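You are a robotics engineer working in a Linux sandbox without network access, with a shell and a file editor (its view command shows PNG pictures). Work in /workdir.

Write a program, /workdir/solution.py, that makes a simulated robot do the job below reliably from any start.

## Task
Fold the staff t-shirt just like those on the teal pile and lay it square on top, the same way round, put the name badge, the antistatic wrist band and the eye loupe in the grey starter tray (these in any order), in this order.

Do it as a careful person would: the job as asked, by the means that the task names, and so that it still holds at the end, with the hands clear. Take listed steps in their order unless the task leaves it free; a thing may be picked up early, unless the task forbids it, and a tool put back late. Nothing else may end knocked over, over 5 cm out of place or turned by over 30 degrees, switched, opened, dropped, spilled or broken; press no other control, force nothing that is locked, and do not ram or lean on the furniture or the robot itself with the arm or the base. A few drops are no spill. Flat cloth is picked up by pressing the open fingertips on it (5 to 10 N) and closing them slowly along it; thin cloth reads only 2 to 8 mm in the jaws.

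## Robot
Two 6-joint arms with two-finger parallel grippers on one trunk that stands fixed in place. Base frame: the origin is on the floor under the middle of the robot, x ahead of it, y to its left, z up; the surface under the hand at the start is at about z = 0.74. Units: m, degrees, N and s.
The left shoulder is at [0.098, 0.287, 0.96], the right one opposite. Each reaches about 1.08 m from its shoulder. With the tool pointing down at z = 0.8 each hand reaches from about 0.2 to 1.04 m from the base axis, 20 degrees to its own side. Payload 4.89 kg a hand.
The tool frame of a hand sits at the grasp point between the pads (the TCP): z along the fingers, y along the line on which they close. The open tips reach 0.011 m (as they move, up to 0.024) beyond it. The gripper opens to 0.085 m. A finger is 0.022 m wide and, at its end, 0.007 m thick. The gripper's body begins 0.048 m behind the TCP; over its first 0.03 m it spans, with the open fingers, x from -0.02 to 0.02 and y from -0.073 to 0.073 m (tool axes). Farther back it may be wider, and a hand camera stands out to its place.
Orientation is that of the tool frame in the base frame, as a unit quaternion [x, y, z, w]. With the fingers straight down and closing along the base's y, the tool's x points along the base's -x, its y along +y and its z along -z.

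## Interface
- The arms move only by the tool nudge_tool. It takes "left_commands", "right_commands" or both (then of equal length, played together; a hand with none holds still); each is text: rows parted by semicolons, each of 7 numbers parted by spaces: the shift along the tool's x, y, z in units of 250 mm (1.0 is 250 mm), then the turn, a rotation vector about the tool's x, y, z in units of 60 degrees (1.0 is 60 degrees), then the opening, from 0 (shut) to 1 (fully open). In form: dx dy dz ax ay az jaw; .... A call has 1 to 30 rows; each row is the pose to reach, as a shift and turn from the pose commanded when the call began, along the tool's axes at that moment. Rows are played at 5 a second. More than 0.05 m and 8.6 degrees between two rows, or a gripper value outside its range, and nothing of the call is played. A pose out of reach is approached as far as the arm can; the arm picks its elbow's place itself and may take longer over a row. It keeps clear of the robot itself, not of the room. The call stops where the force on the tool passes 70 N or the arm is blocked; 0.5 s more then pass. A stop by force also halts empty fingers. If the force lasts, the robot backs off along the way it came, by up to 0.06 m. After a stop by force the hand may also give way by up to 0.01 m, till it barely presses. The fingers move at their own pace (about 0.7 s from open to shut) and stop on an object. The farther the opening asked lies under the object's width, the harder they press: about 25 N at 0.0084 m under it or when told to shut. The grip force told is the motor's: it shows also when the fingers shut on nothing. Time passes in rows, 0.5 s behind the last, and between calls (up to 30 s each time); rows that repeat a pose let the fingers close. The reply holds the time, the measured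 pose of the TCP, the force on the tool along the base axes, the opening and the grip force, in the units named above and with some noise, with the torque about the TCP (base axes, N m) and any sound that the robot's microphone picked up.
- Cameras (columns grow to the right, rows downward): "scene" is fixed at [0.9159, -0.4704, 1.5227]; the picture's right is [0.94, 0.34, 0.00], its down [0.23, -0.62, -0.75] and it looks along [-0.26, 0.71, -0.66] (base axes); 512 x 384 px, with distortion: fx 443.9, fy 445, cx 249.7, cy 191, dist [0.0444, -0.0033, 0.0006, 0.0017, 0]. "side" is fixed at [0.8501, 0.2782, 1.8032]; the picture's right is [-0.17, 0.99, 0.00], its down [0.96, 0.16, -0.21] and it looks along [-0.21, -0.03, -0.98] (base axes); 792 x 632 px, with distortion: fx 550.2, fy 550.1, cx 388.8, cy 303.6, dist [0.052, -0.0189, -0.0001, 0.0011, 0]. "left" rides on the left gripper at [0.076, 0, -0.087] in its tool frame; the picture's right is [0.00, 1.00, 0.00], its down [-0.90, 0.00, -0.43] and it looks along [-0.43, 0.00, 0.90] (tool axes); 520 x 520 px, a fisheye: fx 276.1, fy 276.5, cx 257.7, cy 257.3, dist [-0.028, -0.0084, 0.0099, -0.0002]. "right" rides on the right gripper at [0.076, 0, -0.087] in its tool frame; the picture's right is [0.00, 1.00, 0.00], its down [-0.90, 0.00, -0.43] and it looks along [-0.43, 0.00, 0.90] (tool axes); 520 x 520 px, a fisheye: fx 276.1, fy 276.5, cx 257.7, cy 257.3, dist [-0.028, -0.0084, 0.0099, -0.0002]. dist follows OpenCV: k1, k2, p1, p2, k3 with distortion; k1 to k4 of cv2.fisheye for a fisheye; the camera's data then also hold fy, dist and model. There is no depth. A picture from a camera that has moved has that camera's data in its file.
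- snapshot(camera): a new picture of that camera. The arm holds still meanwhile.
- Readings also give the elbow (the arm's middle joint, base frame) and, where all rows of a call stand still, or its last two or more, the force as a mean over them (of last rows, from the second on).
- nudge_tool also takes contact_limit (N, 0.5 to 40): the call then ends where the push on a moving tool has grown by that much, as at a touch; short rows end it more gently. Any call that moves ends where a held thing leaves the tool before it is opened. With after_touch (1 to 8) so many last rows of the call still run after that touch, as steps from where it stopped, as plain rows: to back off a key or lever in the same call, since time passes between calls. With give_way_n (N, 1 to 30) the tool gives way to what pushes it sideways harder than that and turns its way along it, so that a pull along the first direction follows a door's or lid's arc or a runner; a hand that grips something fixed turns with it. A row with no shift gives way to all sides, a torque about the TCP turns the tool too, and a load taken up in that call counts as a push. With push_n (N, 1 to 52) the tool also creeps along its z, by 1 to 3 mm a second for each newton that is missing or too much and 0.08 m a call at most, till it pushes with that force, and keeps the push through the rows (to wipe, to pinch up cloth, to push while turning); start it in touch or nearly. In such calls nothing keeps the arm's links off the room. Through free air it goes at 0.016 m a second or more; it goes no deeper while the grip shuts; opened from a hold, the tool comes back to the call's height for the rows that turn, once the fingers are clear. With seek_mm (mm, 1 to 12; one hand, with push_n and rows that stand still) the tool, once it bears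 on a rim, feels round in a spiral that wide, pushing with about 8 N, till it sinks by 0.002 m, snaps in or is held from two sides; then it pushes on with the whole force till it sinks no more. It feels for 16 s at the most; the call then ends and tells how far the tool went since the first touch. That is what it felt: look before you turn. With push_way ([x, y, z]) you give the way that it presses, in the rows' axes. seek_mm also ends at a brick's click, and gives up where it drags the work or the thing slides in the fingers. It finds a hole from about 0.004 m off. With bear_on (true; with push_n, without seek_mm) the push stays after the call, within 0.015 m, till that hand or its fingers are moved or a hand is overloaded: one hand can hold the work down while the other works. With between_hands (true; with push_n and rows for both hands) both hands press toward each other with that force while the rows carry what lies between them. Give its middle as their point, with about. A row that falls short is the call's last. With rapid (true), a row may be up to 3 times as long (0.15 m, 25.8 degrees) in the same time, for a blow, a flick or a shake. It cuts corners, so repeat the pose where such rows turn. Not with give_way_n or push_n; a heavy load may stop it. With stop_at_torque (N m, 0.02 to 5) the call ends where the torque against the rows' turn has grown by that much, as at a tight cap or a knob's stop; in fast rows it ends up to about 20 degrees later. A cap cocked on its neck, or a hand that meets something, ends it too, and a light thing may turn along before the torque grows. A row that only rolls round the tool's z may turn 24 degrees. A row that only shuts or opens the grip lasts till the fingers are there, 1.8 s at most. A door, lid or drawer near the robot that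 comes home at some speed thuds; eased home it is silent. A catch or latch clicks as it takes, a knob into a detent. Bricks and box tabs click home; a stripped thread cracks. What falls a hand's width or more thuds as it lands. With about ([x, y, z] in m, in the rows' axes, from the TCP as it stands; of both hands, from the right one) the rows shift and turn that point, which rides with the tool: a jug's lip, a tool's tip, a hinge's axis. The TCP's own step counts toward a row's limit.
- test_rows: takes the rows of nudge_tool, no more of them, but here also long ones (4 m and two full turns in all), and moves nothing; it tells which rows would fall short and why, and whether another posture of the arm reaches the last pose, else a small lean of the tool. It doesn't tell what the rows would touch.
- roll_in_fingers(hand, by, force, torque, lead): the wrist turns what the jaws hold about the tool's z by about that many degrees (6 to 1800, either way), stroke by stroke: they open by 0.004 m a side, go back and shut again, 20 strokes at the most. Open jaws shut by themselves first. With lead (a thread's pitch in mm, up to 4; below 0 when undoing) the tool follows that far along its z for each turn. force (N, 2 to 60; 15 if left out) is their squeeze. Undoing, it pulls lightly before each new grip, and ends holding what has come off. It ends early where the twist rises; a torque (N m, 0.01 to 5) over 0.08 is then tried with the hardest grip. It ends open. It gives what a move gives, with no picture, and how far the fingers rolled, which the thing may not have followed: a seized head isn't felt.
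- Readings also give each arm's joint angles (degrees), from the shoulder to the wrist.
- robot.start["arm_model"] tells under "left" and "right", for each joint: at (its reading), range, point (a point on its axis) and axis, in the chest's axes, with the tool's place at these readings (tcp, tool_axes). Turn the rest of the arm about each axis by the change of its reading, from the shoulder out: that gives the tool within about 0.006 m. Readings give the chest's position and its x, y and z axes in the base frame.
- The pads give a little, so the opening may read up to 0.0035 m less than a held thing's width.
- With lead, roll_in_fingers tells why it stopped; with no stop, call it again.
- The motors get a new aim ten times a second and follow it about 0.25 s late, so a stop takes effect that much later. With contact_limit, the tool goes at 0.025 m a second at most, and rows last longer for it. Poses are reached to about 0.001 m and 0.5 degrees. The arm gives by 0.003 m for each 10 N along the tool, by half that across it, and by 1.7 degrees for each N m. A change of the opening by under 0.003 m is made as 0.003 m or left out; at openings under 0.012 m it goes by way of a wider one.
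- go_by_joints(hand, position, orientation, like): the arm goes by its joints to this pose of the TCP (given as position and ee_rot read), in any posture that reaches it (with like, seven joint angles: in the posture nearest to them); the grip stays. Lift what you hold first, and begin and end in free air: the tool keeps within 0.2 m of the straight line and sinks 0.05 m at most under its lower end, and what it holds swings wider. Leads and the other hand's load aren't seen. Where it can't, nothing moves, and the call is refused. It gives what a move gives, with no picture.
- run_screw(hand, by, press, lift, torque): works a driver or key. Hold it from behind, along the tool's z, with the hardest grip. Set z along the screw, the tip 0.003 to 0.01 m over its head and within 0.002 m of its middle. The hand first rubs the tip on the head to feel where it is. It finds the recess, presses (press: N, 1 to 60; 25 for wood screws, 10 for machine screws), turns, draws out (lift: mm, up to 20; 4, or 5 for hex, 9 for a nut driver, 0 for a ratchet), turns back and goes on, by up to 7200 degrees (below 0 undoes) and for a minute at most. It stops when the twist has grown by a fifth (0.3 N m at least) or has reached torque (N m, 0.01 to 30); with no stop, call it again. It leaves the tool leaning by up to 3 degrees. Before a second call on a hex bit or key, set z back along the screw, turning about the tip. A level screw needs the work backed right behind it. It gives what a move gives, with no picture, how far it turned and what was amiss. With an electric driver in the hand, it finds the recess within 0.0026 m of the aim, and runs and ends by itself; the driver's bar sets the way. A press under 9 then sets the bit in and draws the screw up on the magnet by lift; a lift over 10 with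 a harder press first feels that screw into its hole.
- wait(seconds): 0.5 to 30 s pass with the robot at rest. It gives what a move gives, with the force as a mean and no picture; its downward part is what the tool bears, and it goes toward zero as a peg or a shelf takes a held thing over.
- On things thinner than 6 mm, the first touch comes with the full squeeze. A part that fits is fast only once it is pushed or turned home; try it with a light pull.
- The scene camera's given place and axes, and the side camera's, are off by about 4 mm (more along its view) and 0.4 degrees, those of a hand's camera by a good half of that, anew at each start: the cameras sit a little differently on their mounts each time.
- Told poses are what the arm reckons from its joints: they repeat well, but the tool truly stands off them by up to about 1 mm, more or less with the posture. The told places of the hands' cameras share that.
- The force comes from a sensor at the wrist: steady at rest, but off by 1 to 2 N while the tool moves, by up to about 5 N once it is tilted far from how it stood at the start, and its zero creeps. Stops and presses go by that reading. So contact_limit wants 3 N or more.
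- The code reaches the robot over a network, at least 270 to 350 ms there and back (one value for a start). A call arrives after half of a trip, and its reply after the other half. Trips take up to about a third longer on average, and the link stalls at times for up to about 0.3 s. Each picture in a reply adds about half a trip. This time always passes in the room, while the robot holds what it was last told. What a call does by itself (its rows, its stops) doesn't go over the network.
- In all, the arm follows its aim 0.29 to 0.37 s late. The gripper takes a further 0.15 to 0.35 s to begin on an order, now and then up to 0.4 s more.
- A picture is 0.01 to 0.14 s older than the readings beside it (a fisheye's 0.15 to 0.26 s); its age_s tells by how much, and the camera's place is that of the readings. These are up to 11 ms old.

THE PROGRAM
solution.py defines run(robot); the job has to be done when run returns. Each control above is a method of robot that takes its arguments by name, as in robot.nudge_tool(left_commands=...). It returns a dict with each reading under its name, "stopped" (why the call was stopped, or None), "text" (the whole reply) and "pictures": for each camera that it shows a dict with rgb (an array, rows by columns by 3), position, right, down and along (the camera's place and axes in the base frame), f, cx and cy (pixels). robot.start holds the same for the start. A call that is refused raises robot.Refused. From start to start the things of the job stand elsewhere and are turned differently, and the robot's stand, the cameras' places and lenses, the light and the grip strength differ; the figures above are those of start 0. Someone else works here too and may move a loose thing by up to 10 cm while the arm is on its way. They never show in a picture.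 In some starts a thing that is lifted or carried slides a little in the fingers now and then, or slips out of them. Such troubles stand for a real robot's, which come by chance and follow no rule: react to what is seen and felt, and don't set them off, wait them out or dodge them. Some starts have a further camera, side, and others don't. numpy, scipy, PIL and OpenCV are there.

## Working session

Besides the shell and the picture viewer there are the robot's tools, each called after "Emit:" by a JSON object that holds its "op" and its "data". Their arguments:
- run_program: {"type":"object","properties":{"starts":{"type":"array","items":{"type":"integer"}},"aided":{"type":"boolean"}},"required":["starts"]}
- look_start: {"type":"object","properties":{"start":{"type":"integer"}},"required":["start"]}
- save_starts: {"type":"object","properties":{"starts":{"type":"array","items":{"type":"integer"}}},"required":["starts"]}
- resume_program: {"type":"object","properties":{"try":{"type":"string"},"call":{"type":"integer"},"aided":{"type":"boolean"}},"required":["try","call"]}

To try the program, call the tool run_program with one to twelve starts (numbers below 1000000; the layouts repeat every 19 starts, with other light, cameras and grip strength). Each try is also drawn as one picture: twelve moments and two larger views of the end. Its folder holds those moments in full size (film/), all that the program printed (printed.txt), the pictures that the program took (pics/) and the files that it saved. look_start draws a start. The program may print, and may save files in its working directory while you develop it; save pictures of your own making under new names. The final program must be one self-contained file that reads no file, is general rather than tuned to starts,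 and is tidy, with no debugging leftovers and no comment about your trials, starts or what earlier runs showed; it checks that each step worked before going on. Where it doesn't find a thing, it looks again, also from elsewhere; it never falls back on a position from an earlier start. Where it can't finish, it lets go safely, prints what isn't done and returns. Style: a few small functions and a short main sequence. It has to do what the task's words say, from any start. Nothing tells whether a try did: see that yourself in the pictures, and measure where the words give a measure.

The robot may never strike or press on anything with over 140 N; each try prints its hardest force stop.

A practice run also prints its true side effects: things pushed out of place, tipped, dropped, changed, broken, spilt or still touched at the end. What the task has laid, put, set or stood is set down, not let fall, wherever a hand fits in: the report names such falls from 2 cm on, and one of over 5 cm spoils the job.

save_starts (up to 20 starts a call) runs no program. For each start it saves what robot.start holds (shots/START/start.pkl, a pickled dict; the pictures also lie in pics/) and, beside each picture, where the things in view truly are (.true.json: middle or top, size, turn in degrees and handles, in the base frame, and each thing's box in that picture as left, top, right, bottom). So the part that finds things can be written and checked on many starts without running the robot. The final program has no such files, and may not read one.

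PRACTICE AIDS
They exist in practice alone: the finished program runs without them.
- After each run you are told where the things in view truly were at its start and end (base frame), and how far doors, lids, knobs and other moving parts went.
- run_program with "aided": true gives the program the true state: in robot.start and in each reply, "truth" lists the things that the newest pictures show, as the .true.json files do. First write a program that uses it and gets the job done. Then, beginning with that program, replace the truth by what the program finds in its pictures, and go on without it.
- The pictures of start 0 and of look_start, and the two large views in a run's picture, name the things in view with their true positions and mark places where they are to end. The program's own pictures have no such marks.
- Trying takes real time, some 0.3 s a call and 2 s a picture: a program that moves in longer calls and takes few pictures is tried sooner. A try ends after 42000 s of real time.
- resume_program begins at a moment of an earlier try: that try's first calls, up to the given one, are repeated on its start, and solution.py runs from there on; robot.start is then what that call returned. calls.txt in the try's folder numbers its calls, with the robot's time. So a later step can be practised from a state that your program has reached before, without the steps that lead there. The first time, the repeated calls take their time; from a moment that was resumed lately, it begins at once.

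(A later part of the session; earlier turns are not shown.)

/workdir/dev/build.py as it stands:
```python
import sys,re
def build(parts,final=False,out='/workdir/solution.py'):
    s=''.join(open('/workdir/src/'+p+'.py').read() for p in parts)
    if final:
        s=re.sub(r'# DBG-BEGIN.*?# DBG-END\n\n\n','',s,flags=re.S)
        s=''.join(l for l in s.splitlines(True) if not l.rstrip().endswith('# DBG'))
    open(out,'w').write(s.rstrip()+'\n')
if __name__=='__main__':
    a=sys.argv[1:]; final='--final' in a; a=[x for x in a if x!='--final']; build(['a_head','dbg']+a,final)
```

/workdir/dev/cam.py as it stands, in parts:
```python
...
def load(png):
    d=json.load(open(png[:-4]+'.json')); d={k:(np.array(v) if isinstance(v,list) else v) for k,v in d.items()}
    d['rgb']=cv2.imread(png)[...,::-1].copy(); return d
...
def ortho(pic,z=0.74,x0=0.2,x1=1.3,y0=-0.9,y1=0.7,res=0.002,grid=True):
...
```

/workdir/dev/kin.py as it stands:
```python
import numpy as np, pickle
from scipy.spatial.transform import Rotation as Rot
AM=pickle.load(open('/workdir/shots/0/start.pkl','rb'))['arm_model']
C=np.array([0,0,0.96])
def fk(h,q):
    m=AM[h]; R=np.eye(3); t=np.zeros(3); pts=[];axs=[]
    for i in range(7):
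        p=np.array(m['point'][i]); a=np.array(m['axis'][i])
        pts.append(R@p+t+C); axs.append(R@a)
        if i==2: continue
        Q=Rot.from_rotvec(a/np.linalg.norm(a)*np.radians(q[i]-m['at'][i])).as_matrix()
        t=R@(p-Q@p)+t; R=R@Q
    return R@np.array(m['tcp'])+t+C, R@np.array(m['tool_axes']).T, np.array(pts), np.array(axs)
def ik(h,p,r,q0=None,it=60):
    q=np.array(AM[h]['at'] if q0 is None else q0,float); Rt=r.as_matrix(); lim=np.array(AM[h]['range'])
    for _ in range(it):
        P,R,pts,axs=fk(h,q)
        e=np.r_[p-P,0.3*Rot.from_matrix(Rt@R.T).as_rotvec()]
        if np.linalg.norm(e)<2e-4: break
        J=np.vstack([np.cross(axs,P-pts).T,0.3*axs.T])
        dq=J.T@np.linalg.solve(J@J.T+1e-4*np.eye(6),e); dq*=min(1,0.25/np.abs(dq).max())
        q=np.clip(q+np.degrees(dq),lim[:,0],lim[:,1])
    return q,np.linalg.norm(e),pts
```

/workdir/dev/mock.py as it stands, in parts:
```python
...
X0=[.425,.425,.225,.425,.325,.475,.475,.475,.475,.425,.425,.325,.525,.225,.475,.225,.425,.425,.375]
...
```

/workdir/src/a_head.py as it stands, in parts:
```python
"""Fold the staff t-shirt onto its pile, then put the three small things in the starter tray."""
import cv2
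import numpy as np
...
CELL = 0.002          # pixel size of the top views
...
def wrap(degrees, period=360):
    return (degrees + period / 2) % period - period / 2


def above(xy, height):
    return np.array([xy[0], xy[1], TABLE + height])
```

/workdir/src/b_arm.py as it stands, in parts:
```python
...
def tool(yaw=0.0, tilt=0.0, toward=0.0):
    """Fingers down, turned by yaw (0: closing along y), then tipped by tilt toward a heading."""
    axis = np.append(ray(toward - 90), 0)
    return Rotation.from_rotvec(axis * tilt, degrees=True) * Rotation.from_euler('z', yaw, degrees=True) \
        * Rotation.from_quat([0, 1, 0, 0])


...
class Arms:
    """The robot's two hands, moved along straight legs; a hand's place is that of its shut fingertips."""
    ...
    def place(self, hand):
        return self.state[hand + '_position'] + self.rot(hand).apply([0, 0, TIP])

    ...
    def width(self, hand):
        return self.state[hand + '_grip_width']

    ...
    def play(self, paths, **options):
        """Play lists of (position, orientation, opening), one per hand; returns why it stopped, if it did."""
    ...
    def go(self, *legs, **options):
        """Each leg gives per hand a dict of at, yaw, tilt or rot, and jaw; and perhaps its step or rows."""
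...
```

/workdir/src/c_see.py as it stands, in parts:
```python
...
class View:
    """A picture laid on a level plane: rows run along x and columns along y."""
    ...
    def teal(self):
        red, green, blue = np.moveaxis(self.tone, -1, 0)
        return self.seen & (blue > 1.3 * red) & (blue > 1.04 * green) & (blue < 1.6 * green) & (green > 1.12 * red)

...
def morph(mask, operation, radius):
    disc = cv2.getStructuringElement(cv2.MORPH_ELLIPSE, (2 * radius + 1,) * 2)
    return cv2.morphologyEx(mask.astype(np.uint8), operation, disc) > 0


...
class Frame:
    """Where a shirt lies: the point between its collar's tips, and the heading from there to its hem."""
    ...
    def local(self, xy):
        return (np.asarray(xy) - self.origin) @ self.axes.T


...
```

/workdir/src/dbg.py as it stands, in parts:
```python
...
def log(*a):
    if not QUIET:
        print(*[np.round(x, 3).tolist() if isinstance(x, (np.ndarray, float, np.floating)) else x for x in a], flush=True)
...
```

View /tmp/m.jpg

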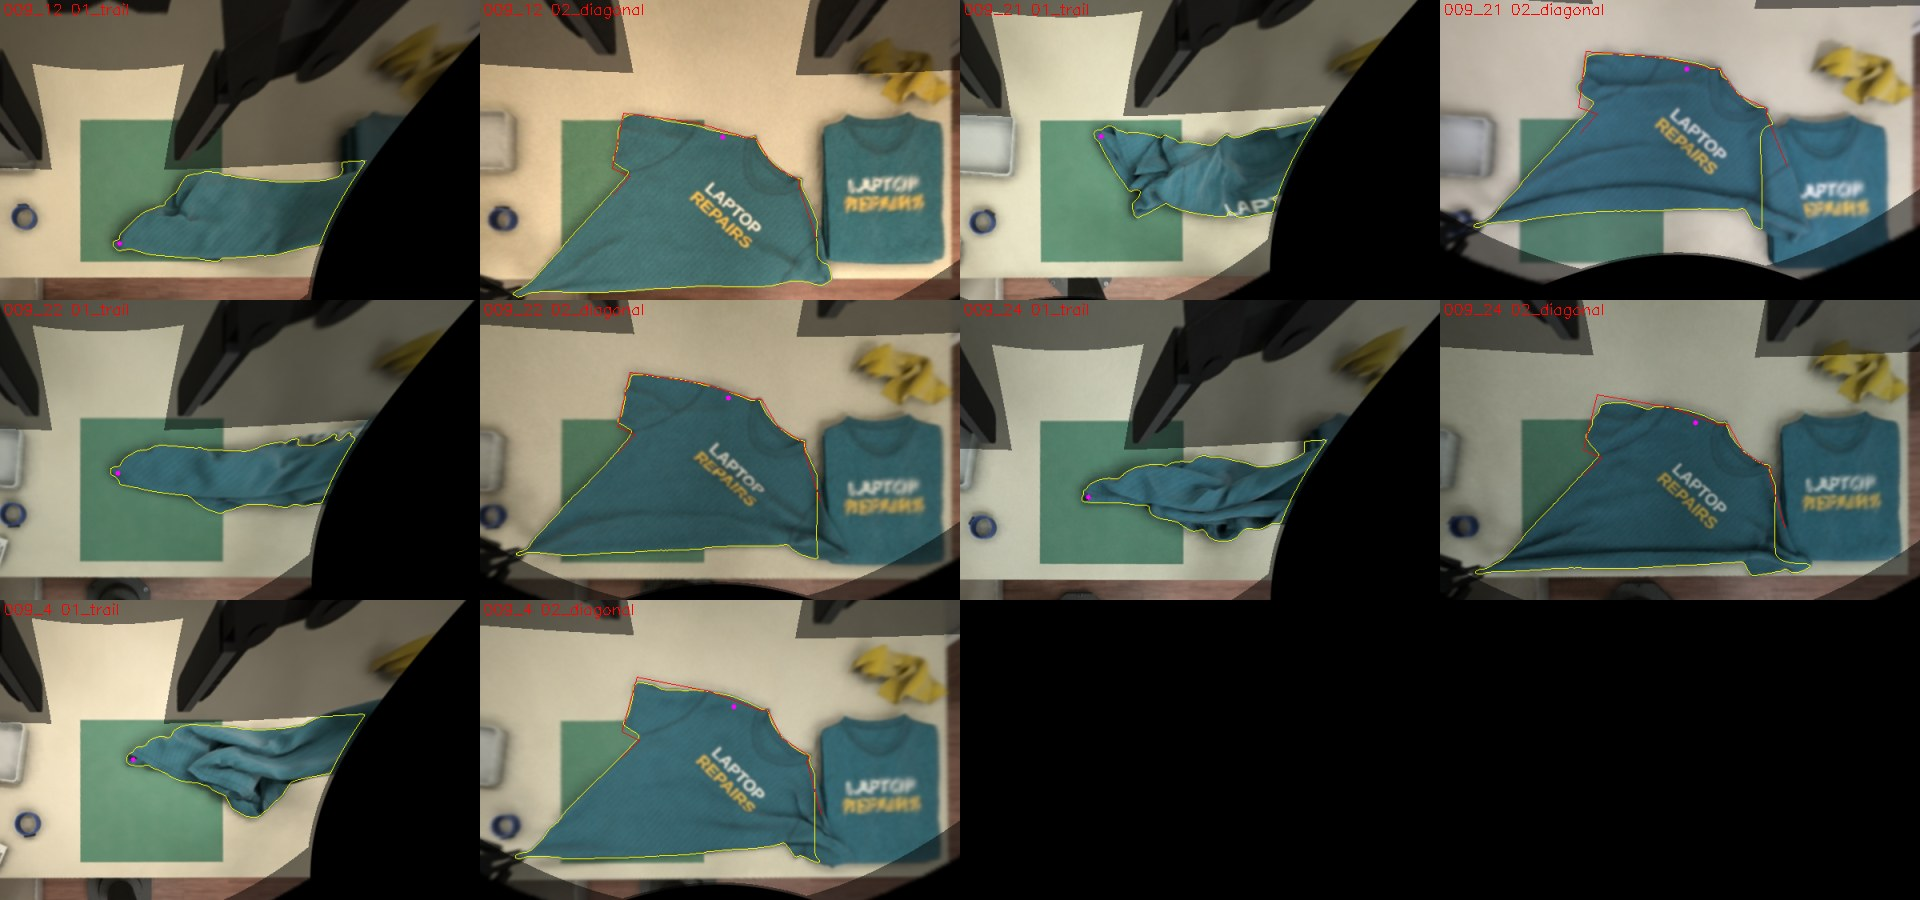

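```bash
cd /workdir; python3 - <<'E'
import sys; sys.path.insert(0,'dev'); import cam,cv2,numpy as np,glob
from mock import X0
ims=[]
for f in sorted(glob.glob('runs/007*/pics/007_left.png')):
    k=int(f.split('start')[1].split('/')[0]); x0=X0[k%19]; p=cam.load(f); print(k,p['position'])
    im=cam.ortho(p,0.75,x0-0.02,x0+0.5,0.05,0.6,res=0.001,grid=False); cv2.putText(im,str(k),(5,20),0,0.6,(0,0,255),2); ims.append(im[:520,:550])
cv2.imwrite('/tmp/m.jpg',np.vstack([np.hstack(ims[i:i+3]) for i in (0,3)]),[1,90])
E
python3 -c "
import json
for t in json.load(open('/workdir/shots/0/pics/000_side.true.json'))['things']: print({a:b for a,b in t.items() if a!='box'})"
```

```text
0 [0.6286 0.3002 1.1503]
12 [0.7197 0.3007 1.1511]
15 [0.4266 0.2999 1.1503]
18 [0.5757 0.3005 1.1505]
2 [0.426  0.3008 1.1514]
5 [0.6724 0.301  1.1505]
{'name': 'teal staff t-shirt', 'centre': [0.64, -0.113, 0.784], 'corners': [[0.743, -0.194, 0.75], [0.709, -0.042, 0.801], [0.555, -0.035, 0.743], [0.564, -0.255, 0.747]], 'top_z': 0.884, 'own_corners': [[0.545, -0.114, 0.744], [0.652, -0.095, 0.742], [0.55, -0.235, 0.752], [0.575, -0.048, 0.741]], 'lies_open': 0.12, 'neck': [0.748, -0.153, 0.744]}
{'name': 'name badge', 'centre': [0.488, 0.315, 0.748], 'size': [0.07, 0.024, 0.016], 'yaw': 110.0, 'tilt': 0, 'foot_top_z': [0.74, 0.756]}
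{'name': 'grey starter tray inside', 'top': [0.738, 0.256, 0.744], 'size': [0.19, 0.13], 'yaw': -106.0}
{'name': 'antistatic wrist band', 'centre': [0.578, 0.315, 0.749], 'size': [0.056, 0.06, 0.019], 'yaw': -102.0, 'tilt': 0, 'foot_top_z': [0.74, 0.759]}
{'name': 'eye loupe', 'centre': [0.587, 0.391, 0.757], 'size': [0.038, 0.038, 0.034], 'yaw': -166.0, 'tilt': 0, 'foot_top_z': [0.74, 0.774]}
```

View /tmp/m.jpg

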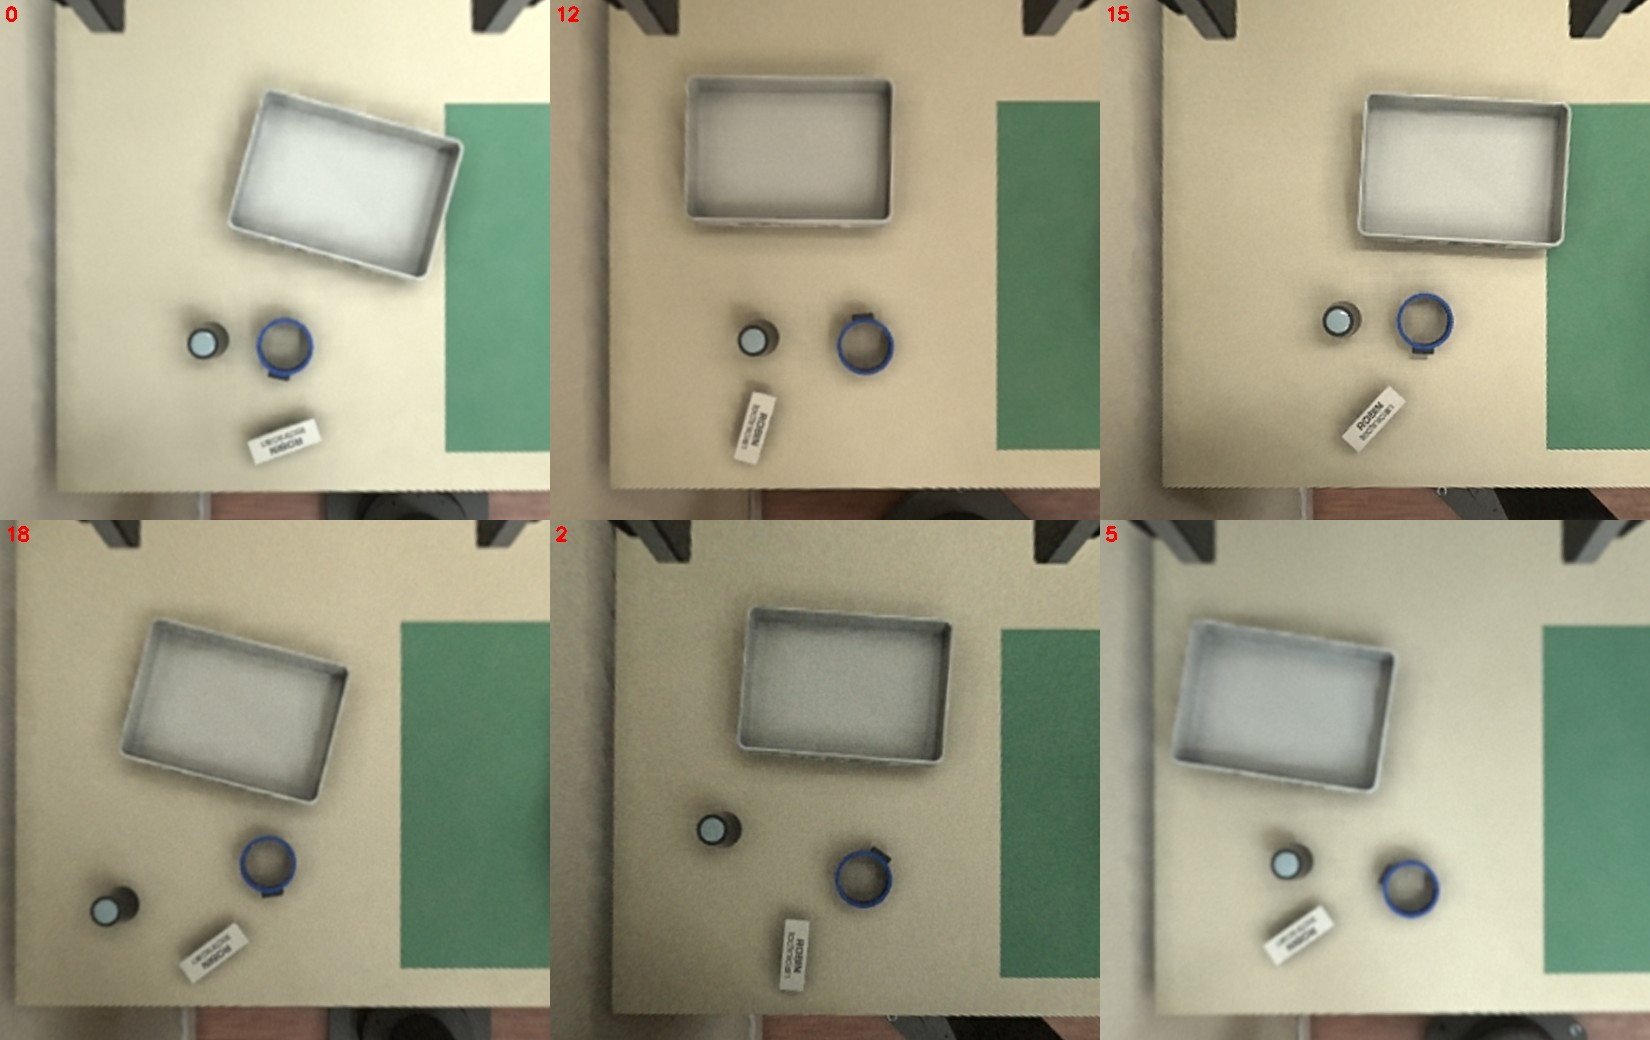

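```bash
cd /workdir/dev; python3 - <<'E'
import pickle,numpy as np,json,glob,kin,cam,cv2
from mock import X0
for k in range(19):
    s=pickle.load(open(f'../shots/{k}/start.pkl','rb')); q=np.array(s['left_joint angles']); P,R,pts,_=kin.fk('left',q)
    T={}
    for f in glob.glob(f'../shots/{k}/pics/*.true.json'):
        for t in json.load(open(f))['things']: T[t['name']]=t
    g=lambda n:np.round(np.array((T[n].get('centre') or T[n]['top'])[:2])-[X0[k],0],2).tolist() if n in T else None
    print(k,X0[k],'tcp',P.round(2)[:2],'w1',pts[4].round(2),'w2',pts[5].round(2)[:2],'loupe',g('eye loupe'),'badge',g('name badge'),'tray',g('grey starter tray inside'))
ims=[cv2.resize(cv2.imread(f'../shots/{k}/pics/000_side.png'),None,fx=0.8,fy=0.8) for k in range(19) if glob.glob(f'../shots/{k}/pics/000_side.png')][:6]
cv2.imwrite('/tmp/m.jpg',np.vstack([np.hstack(ims[:3]),np.hstack(ims[3:6])]))
E
```

```text
0 0.425 tcp [0.41 0.38] w1 [0.28 0.48 1.36] w2 [0.32 0.35] loupe [0.16, 0.39] badge [0.06, 0.32] tray [0.31, 0.26]
1 0.425 tcp [0.38 0.41] w1 [0.24 0.49 1.27] w2 [0.29 0.37] loupe [0.18, 0.43] badge [0.08, 0.35] tray [0.31, 0.33]
2 0.225 tcp [0.38 0.41] w1 [0.24 0.49 1.35] w2 [0.29 0.37] loupe [0.2, 0.44] badge [0.07, 0.36] tray [0.34, 0.31]
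3 0.425 tcp [0.33 0.45] w1 [0.17 0.5  1.26] w2 [0.25 0.39] loupe [0.15, 0.43] badge [0.07, 0.34] tray [0.3, 0.39]
4 0.325 tcp [0.35 0.43] w1 [0.2  0.49 1.29] w2 [0.27 0.38] loupe [0.13, 0.42] badge [0.06, 0.35] tray [0.32, 0.38]
5 0.475 tcp [0.38 0.41] w1 [0.24 0.49 1.26] w2 [0.29 0.37] loupe [0.16, 0.4] badge [0.09, 0.4] tray [0.31, 0.41]
6 0.475 tcp [0.38 0.41] w1 [0.24 0.49 1.31] w2 [0.29 0.37] loupe [0.14, 0.42] badge [0.06, 0.34] tray [0.32, 0.29]
7 0.475 tcp [0.4 0.4] w1 [0.26 0.48 1.3 ] w2 [0.3  0.36] loupe [0.14, 0.39] badge [0.06, 0.36] tray [0.3, 0.3]
8 0.475 tcp [0.38 0.41] w1 [0.24 0.49 1.26] w2 [0.29 0.37] loupe [0.14, 0.41] badge [0.07, 0.32] tray [0.31, 0.26]
9 0.425 tcp [0.4  0.39] w1 [0.27 0.48 1.36] w2 [0.31 0.36] loupe [0.19, 0.41] badge [0.06, 0.31] tray [0.32, 0.31]
10 0.425 tcp [0.39 0.4 ] w1 [0.25 0.49 1.26] w2 [0.3  0.37] loupe [0.18, 0.42] badge [0.08, 0.32] tray [0.32, 0.34]
11 0.325 tcp [0.31 0.47] w1 [0.15 0.49 1.27] w2 [0.23 0.4 ] loupe [0.18, 0.44] badge [0.09, 0.38] tray [0.31, 0.31]
12 0.525 tcp [0.38 0.41] w1 [0.24 0.49 1.37] w2 [0.29 0.37] loupe [0.16, 0.39] badge [0.07, 0.4] tray [0.34, 0.36]
13 0.225 tcp [0.34 0.45] w1 [0.18 0.5  1.33] w2 [0.26 0.39] loupe [0.18, 0.39] badge [0.09, 0.31] tray [0.31, 0.41]
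14 0.475 tcp [0.33 0.45] w1 [0.17 0.5  1.35] w2 [0.25 0.39] loupe [0.15, 0.43] badge [0.07, 0.4] tray [0.29, 0.38]
15 0.225 tcp [0.35 0.44] w1 [0.2  0.5  1.28] w2 [0.27 0.39] loupe [0.18, 0.36] badge [0.08, 0.33] tray [0.33, 0.24]
16 0.425 tcp [0.39 0.4 ] w1 [0.25 0.49 1.28] w2 [0.3  0.37] loupe [0.16, 0.4] badge [0.06, 0.32] tray [0.3, 0.35]
17 0.425 tcp [0.35 0.49] w1 [0.19 0.52 1.31] w2 [0.27 0.43] loupe [0.13, 0.48] badge [0.07, 0.37] tray [0.3, 0.3]
18 0.375 tcp [0.42 0.5 ] w1 [0.27 0.55 1.29] w2 [0.34 0.44] loupe [0.11, 0.49] badge [0.07, 0.39] tray [0.3, 0.37]
```

View /tmp/m.jpg

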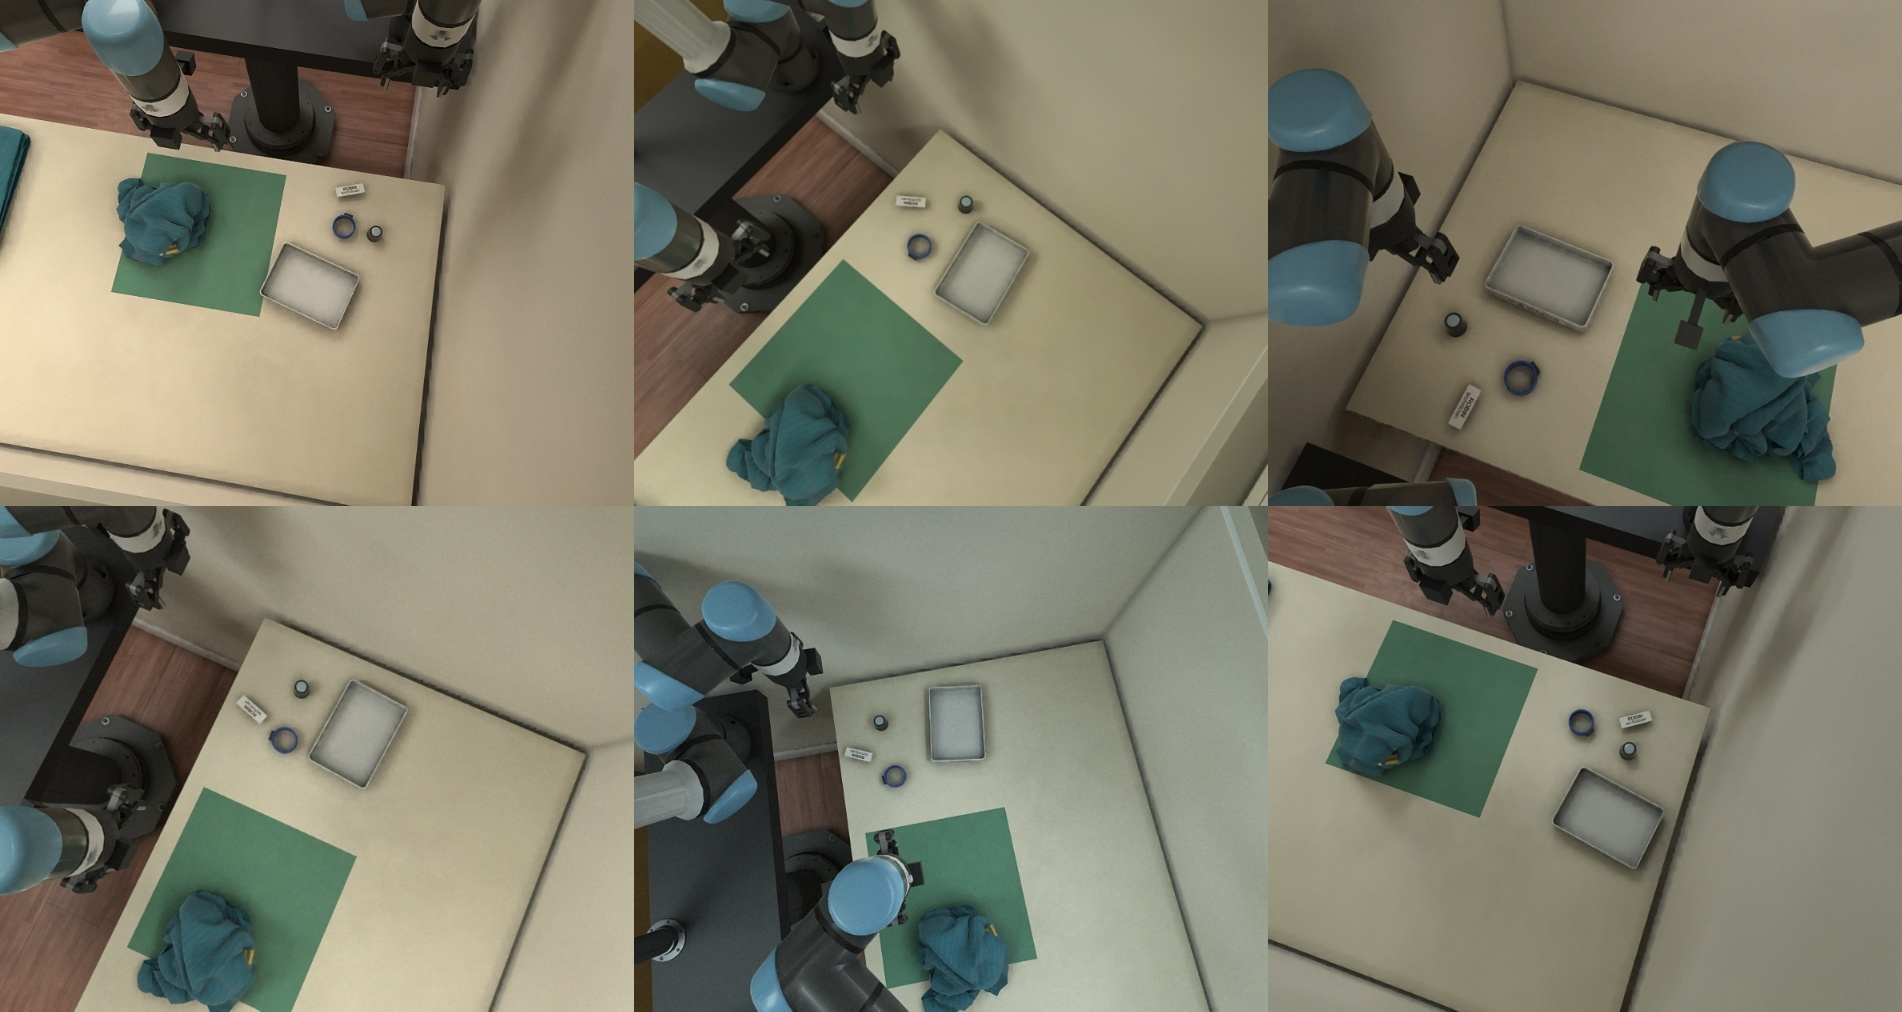

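```bash
cd /workdir; cat > src/x4.py <<'E'
def run(robot):
    arms = Arms(robot)
    spots = {'left': above((0.478, -0.15), 0.016), 'right': above((0.488, -0.385), 0.012)}
    rot = tool(-90)
    arms.go({h: dict(at=p + [0, 0, 0.07], yaw=-90, rot=rot, jaw=0.6) for h, p in spots.items()}, {**{h: dict(at=p, rot=rot) for h, p in spots.items()}, 'step': 0.02})
    t = arms.state['time_s']
    arms.play({h: [(arms.place(h), arms.rot(h), 0.6 * j) for j in (1, 1, 2 / 3, 1 / 3, 0, 0)] for h in spots}, push_n=7)
    log(arms.state['time_s'] - t, arms.state['text'][:900])
    arms.go({h: dict(at=p + [0.03, 0, 0.1], rot=rot) for h, p in spots.items()})
    t = [t for t in arms.state['truth'] if 'staff' in t['name']][0]
    log(arms.width('left'), arms.width('right'), 'neck', t['neck'], 'hem', t['own_corners'][0])
E
python3 dev/build.py b_arm c_see x4
```

```text
(no output)
```

Emit:
{"op": "resume_program", "data": {"try": "009_start22", "call": 33, "aided": true}}

```text
start 22: the program ran to its end; ended at 136 s after 3 calls; force stops 0; side effects: staff tee is still touched; picture: runs/011_start22/film.png
truly, at the start (base frame, m): teal staff t-shirt middle [0.625, -0.138, 0.784], its own corners (two of the hem, then the upper outer ends) [[0.531, -0.125, 0.744], [0.64, -0.122, 0.742], [0.518, -0.246, 0.752], [0.572, -0.064, 0.741]], the middle of its top edge [0.726, -0.195, 0.744], 12% lying open; name badge middle [0.496, 0.344, 0.748], turned 163.0 degrees; grey starter tray inside top [0.727, 0.387, 0.744], turned -95.0 degrees; antistatic wrist band middle [0.585, 0.312, 0.749], turned -86.0 degrees; eye loupe middle [0.575, 0.43, 0.757], turned -67.0 degrees
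truly, at the end (base frame, m): teal staff t-shirt middle [0.638, -0.28, 0.778], its own corners (two of the hem, then the upper outer ends) [[0.552, -0.429, 0.815], [0.636, -0.327, 0.765], [0.939, -0.337, 0.75], [0.623, -0.273, 0.745]], the middle of its top edge [0.588, -0.45, 0.753], 37% lying open; name badge middle [0.496, 0.344, 0.748], turned 163.0 degrees; grey starter tray inside top [0.727, 0.387, 0.744], turned -95.0 degrees; antistatic wrist band middle [0.585, 0.312, 0.749], turned -86.0 degrees; eye loupe middle [0.575, 0.43, 0.757], turned -67.0 degrees; folded teal t-shirt middle [0.655, -0.634, 0.769], turned -89.0 degrees; folded teal t-shirt middle [0.661, -0.641, 0.749], turned -91.0 degrees
5.7 time_s: 134.4
left_position: [0.4775, -0.1493, 0.7725]
left_ee_rot: [0.706, 0.708, 0.003, 0.001]
left_ft_force: [1.0, 0.4, 6.7]
left_mean force: [0.45, -0.13, 4.97]
left_moment: [0.02, -0.13, 0.04]
left_grip_width: 0.004
left_grasp_force: 42.9
left_joint angles: [42.9, 43.7, 0.0, 86.5, 130.3, 90.3, -46.9]
left_elbow: [0.2701, 0.2151, 1.2669]
right_position: [0.49, -0.3844, 0.772]
right_ee_rot: [0.706, 0.708, 0.003, 0.002]
right_ft_force: [-1.9, 0.2, 7.6]
right_mean force: [-0.3, 0.37, 6.05]
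right_moment: [0.06, -0.02, 0.02]
right_grip_width: 0.0068
right_grasp_force: 32.7
right_joint angles: [-13.4, 18.2, 0.0, 135.2, 153.8, 89.9, 76.4]
right_elbow: [0.1909, -0.4439, 1.364]
left joints allow a turn about the tool's z of: [120.0, -220.0]
right joints allow a turn about the tool's z of: [90.0, -250.0]
chest position: [-0.0004, -0.0, 0.9599]
chest axes: [[1.0, 0.0, 0.0002], [0.0, 1.0, -0.000
0.004 0.007 neck [0.588, -0.45, 0.753] hem [0.551, -0.429, 0.815]
```

```bash
cd /workdir; cat > src/e_things.py <<'E'
# ---------------------------------------------------------------- the small things

class Thing(NamedTuple):
    size: tuple       # width between the jaws, and length
    height: float     # at which its outline is seen
    contrast: float   # how much it stands out at least
    slot: tuple = ()  # its place in the tray


TRAY = Thing((0.138, 0.198), 0.03, 0.45)
THINGS = {'name badge': Thing((0.024, 0.07), 0.016, 0.4, (-0.028, -0.05)),
          'wrist band': Thing((0.056, 0.056), 0.012, 0.15, (0.012, 0.008)),
          'eye loupe': Thing((0.036, 0.036), 0.017, 0.5, (-0.008, 0.066))}


def likeness(view, name):
    """How much each spot looks like a part of this thing, from 0 to 1."""
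    red, green, blue = np.moveaxis(view.tone, -1, 0)
    mat = green > 1.3 * red
    navy = (blue > 1.7 * green) & (blue > 2 * red)
    if name == 'wrist band':
        return navy
    if name == 'eye loupe':
        dark = (green < 0.3) & ~navy & ~view.teal()
        return morph(dark, cv2.MORPH_CLOSE, int(0.014 / view.cell))
    grey = np.clip((blue / red - 1.03) / 0.08, 0, 1) * (~mat & ~navy & (green > 0.25))
    return grey


def best_place(view, score, size):
    """The Frame of the rectangle of this size whose score most exceeds that around it, and by how much."""
    half = int((np.hypot(*size) / 2 + 0.012) / view.cell)
    grid = np.stack(np.mgrid[-half:half + 1, -half:half + 1], -1) * view.cell
    trials = []
    for angle in range(0, 180, 2) if size[0] < size[1] else (0, 30, 60):
        out = (np.abs(Frame((0, 0), angle).local(grid)) - np.array(size) / 2).max(-1)
        inside, around = out <= 0, (out > 0) & (out < 0.01)
        contrast = cv2.filter2D((score * view.seen).astype(np.float32), -1, inside / inside.sum() - around / around.sum())
        contrast = ndimage.gaussian_filter(contrast, 0.002 / view.cell)
        trials.append((contrast.max(), angle, *view.xy.reshape(-1, 2)[contrast.argmax()]))
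    contrast, angle, *centre = max(trials)
    return Frame(centre, angle), contrast


def find(picture, name, low, high, cell=CELL):
    """Where a thing lies within a part of the bench, if it is there."""
    thing = THINGS.get(name, TRAY)
    view = View(picture, thing.height, low, high, cell)
    frame, contrast = best_place(view, likeness(view, name), thing.size)
    find.contrast, find.frame = contrast, frame  # DBG
    return frame if contrast > thing.contrast else None

E
sed -i 's/^import cv2$/from typing import NamedTuple\n\nimport cv2/' src/a_head.py
cat > dev/t4.py <<'E'
import sys,os,glob,pickle,json; sys.path.insert(0,'/workdir'); from solution import *; import cam
from mock import X0
def truths(k):
    T={}
    for f in glob.glob(f'/workdir/shots/{k%19}/pics/*.true.json'):
        for t in json.load(open(f))['things']: T[t['name']]=t
    return T
N={'name badge':'name badge','wrist band':'antistatic wrist band','eye loupe':'eye loupe','tray':'grey starter tray inside'}
for f in sorted(glob.glob('/workdir/runs/007*/pics/007_left.png')):
    k=int(f.split('start')[1].split('/')[0]); x0=X0[k%19]; p=cam.load(f); T=truths(k); out=[]
    for n,tn in N.items():
        fr=find(p,n,(x0+0.005,0.02),(x0+0.55,0.6)); t=T[tn]; c=np.array((t.get('centre') or t['top'])[:2])
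        out.append('%s %.2f %s %d'%(n[:6],find.contrast,np.round((find.frame.origin-c)*1000).astype(int),wrap(find.frame.down-t['yaw'],180)))
    print(k,' | '.join(out))
E
python3 dev/build.py b_arm c_see e_things; cd dev; time python3 t4.py
```

```text
0 name b 0.70 [-2  1] 0 | wrist  0.04 [-30   7] -18 | eye lo 0.24 [-157 -131] 16 | tray 0.82 [-4  2] 0
12 name b 0.60 [ 2 -2] 0 | wrist  0.01 [  8 -10] -35 | eye lo 0.70 [  46 -373] -89 | tray 0.78 [-2 -1] 1
15 name b 0.59 [ 2 -2] -1 | wrist  0.04 [ -9 -11] -57 | eye lo 0.45 [-176 -229] -47 | tray 0.85 [-2 -2] -1
18 name b 0.61 [ 3 -4] -1 | wrist  0.02 [-29   1] -38 | eye lo 0.45 [  8 -17] 65 | tray 0.86 [-1 -5] 0
2 name b 0.43 [ 315 -117] 89 | wrist  0.03 [ -9 -13] -25 | eye lo 0.65 [-5 -7] 71 | tray 0.77 [-8 -4] 0
5 name b 0.57 [-4  2] -1 | wrist  0.00 [-52  -5] -89 | eye lo 0.15 [-156 -207] -36 | tray 0.82 [-6  2] 1
real	0m10.505s
user	0m9.811s
sys	0m0.377s
```

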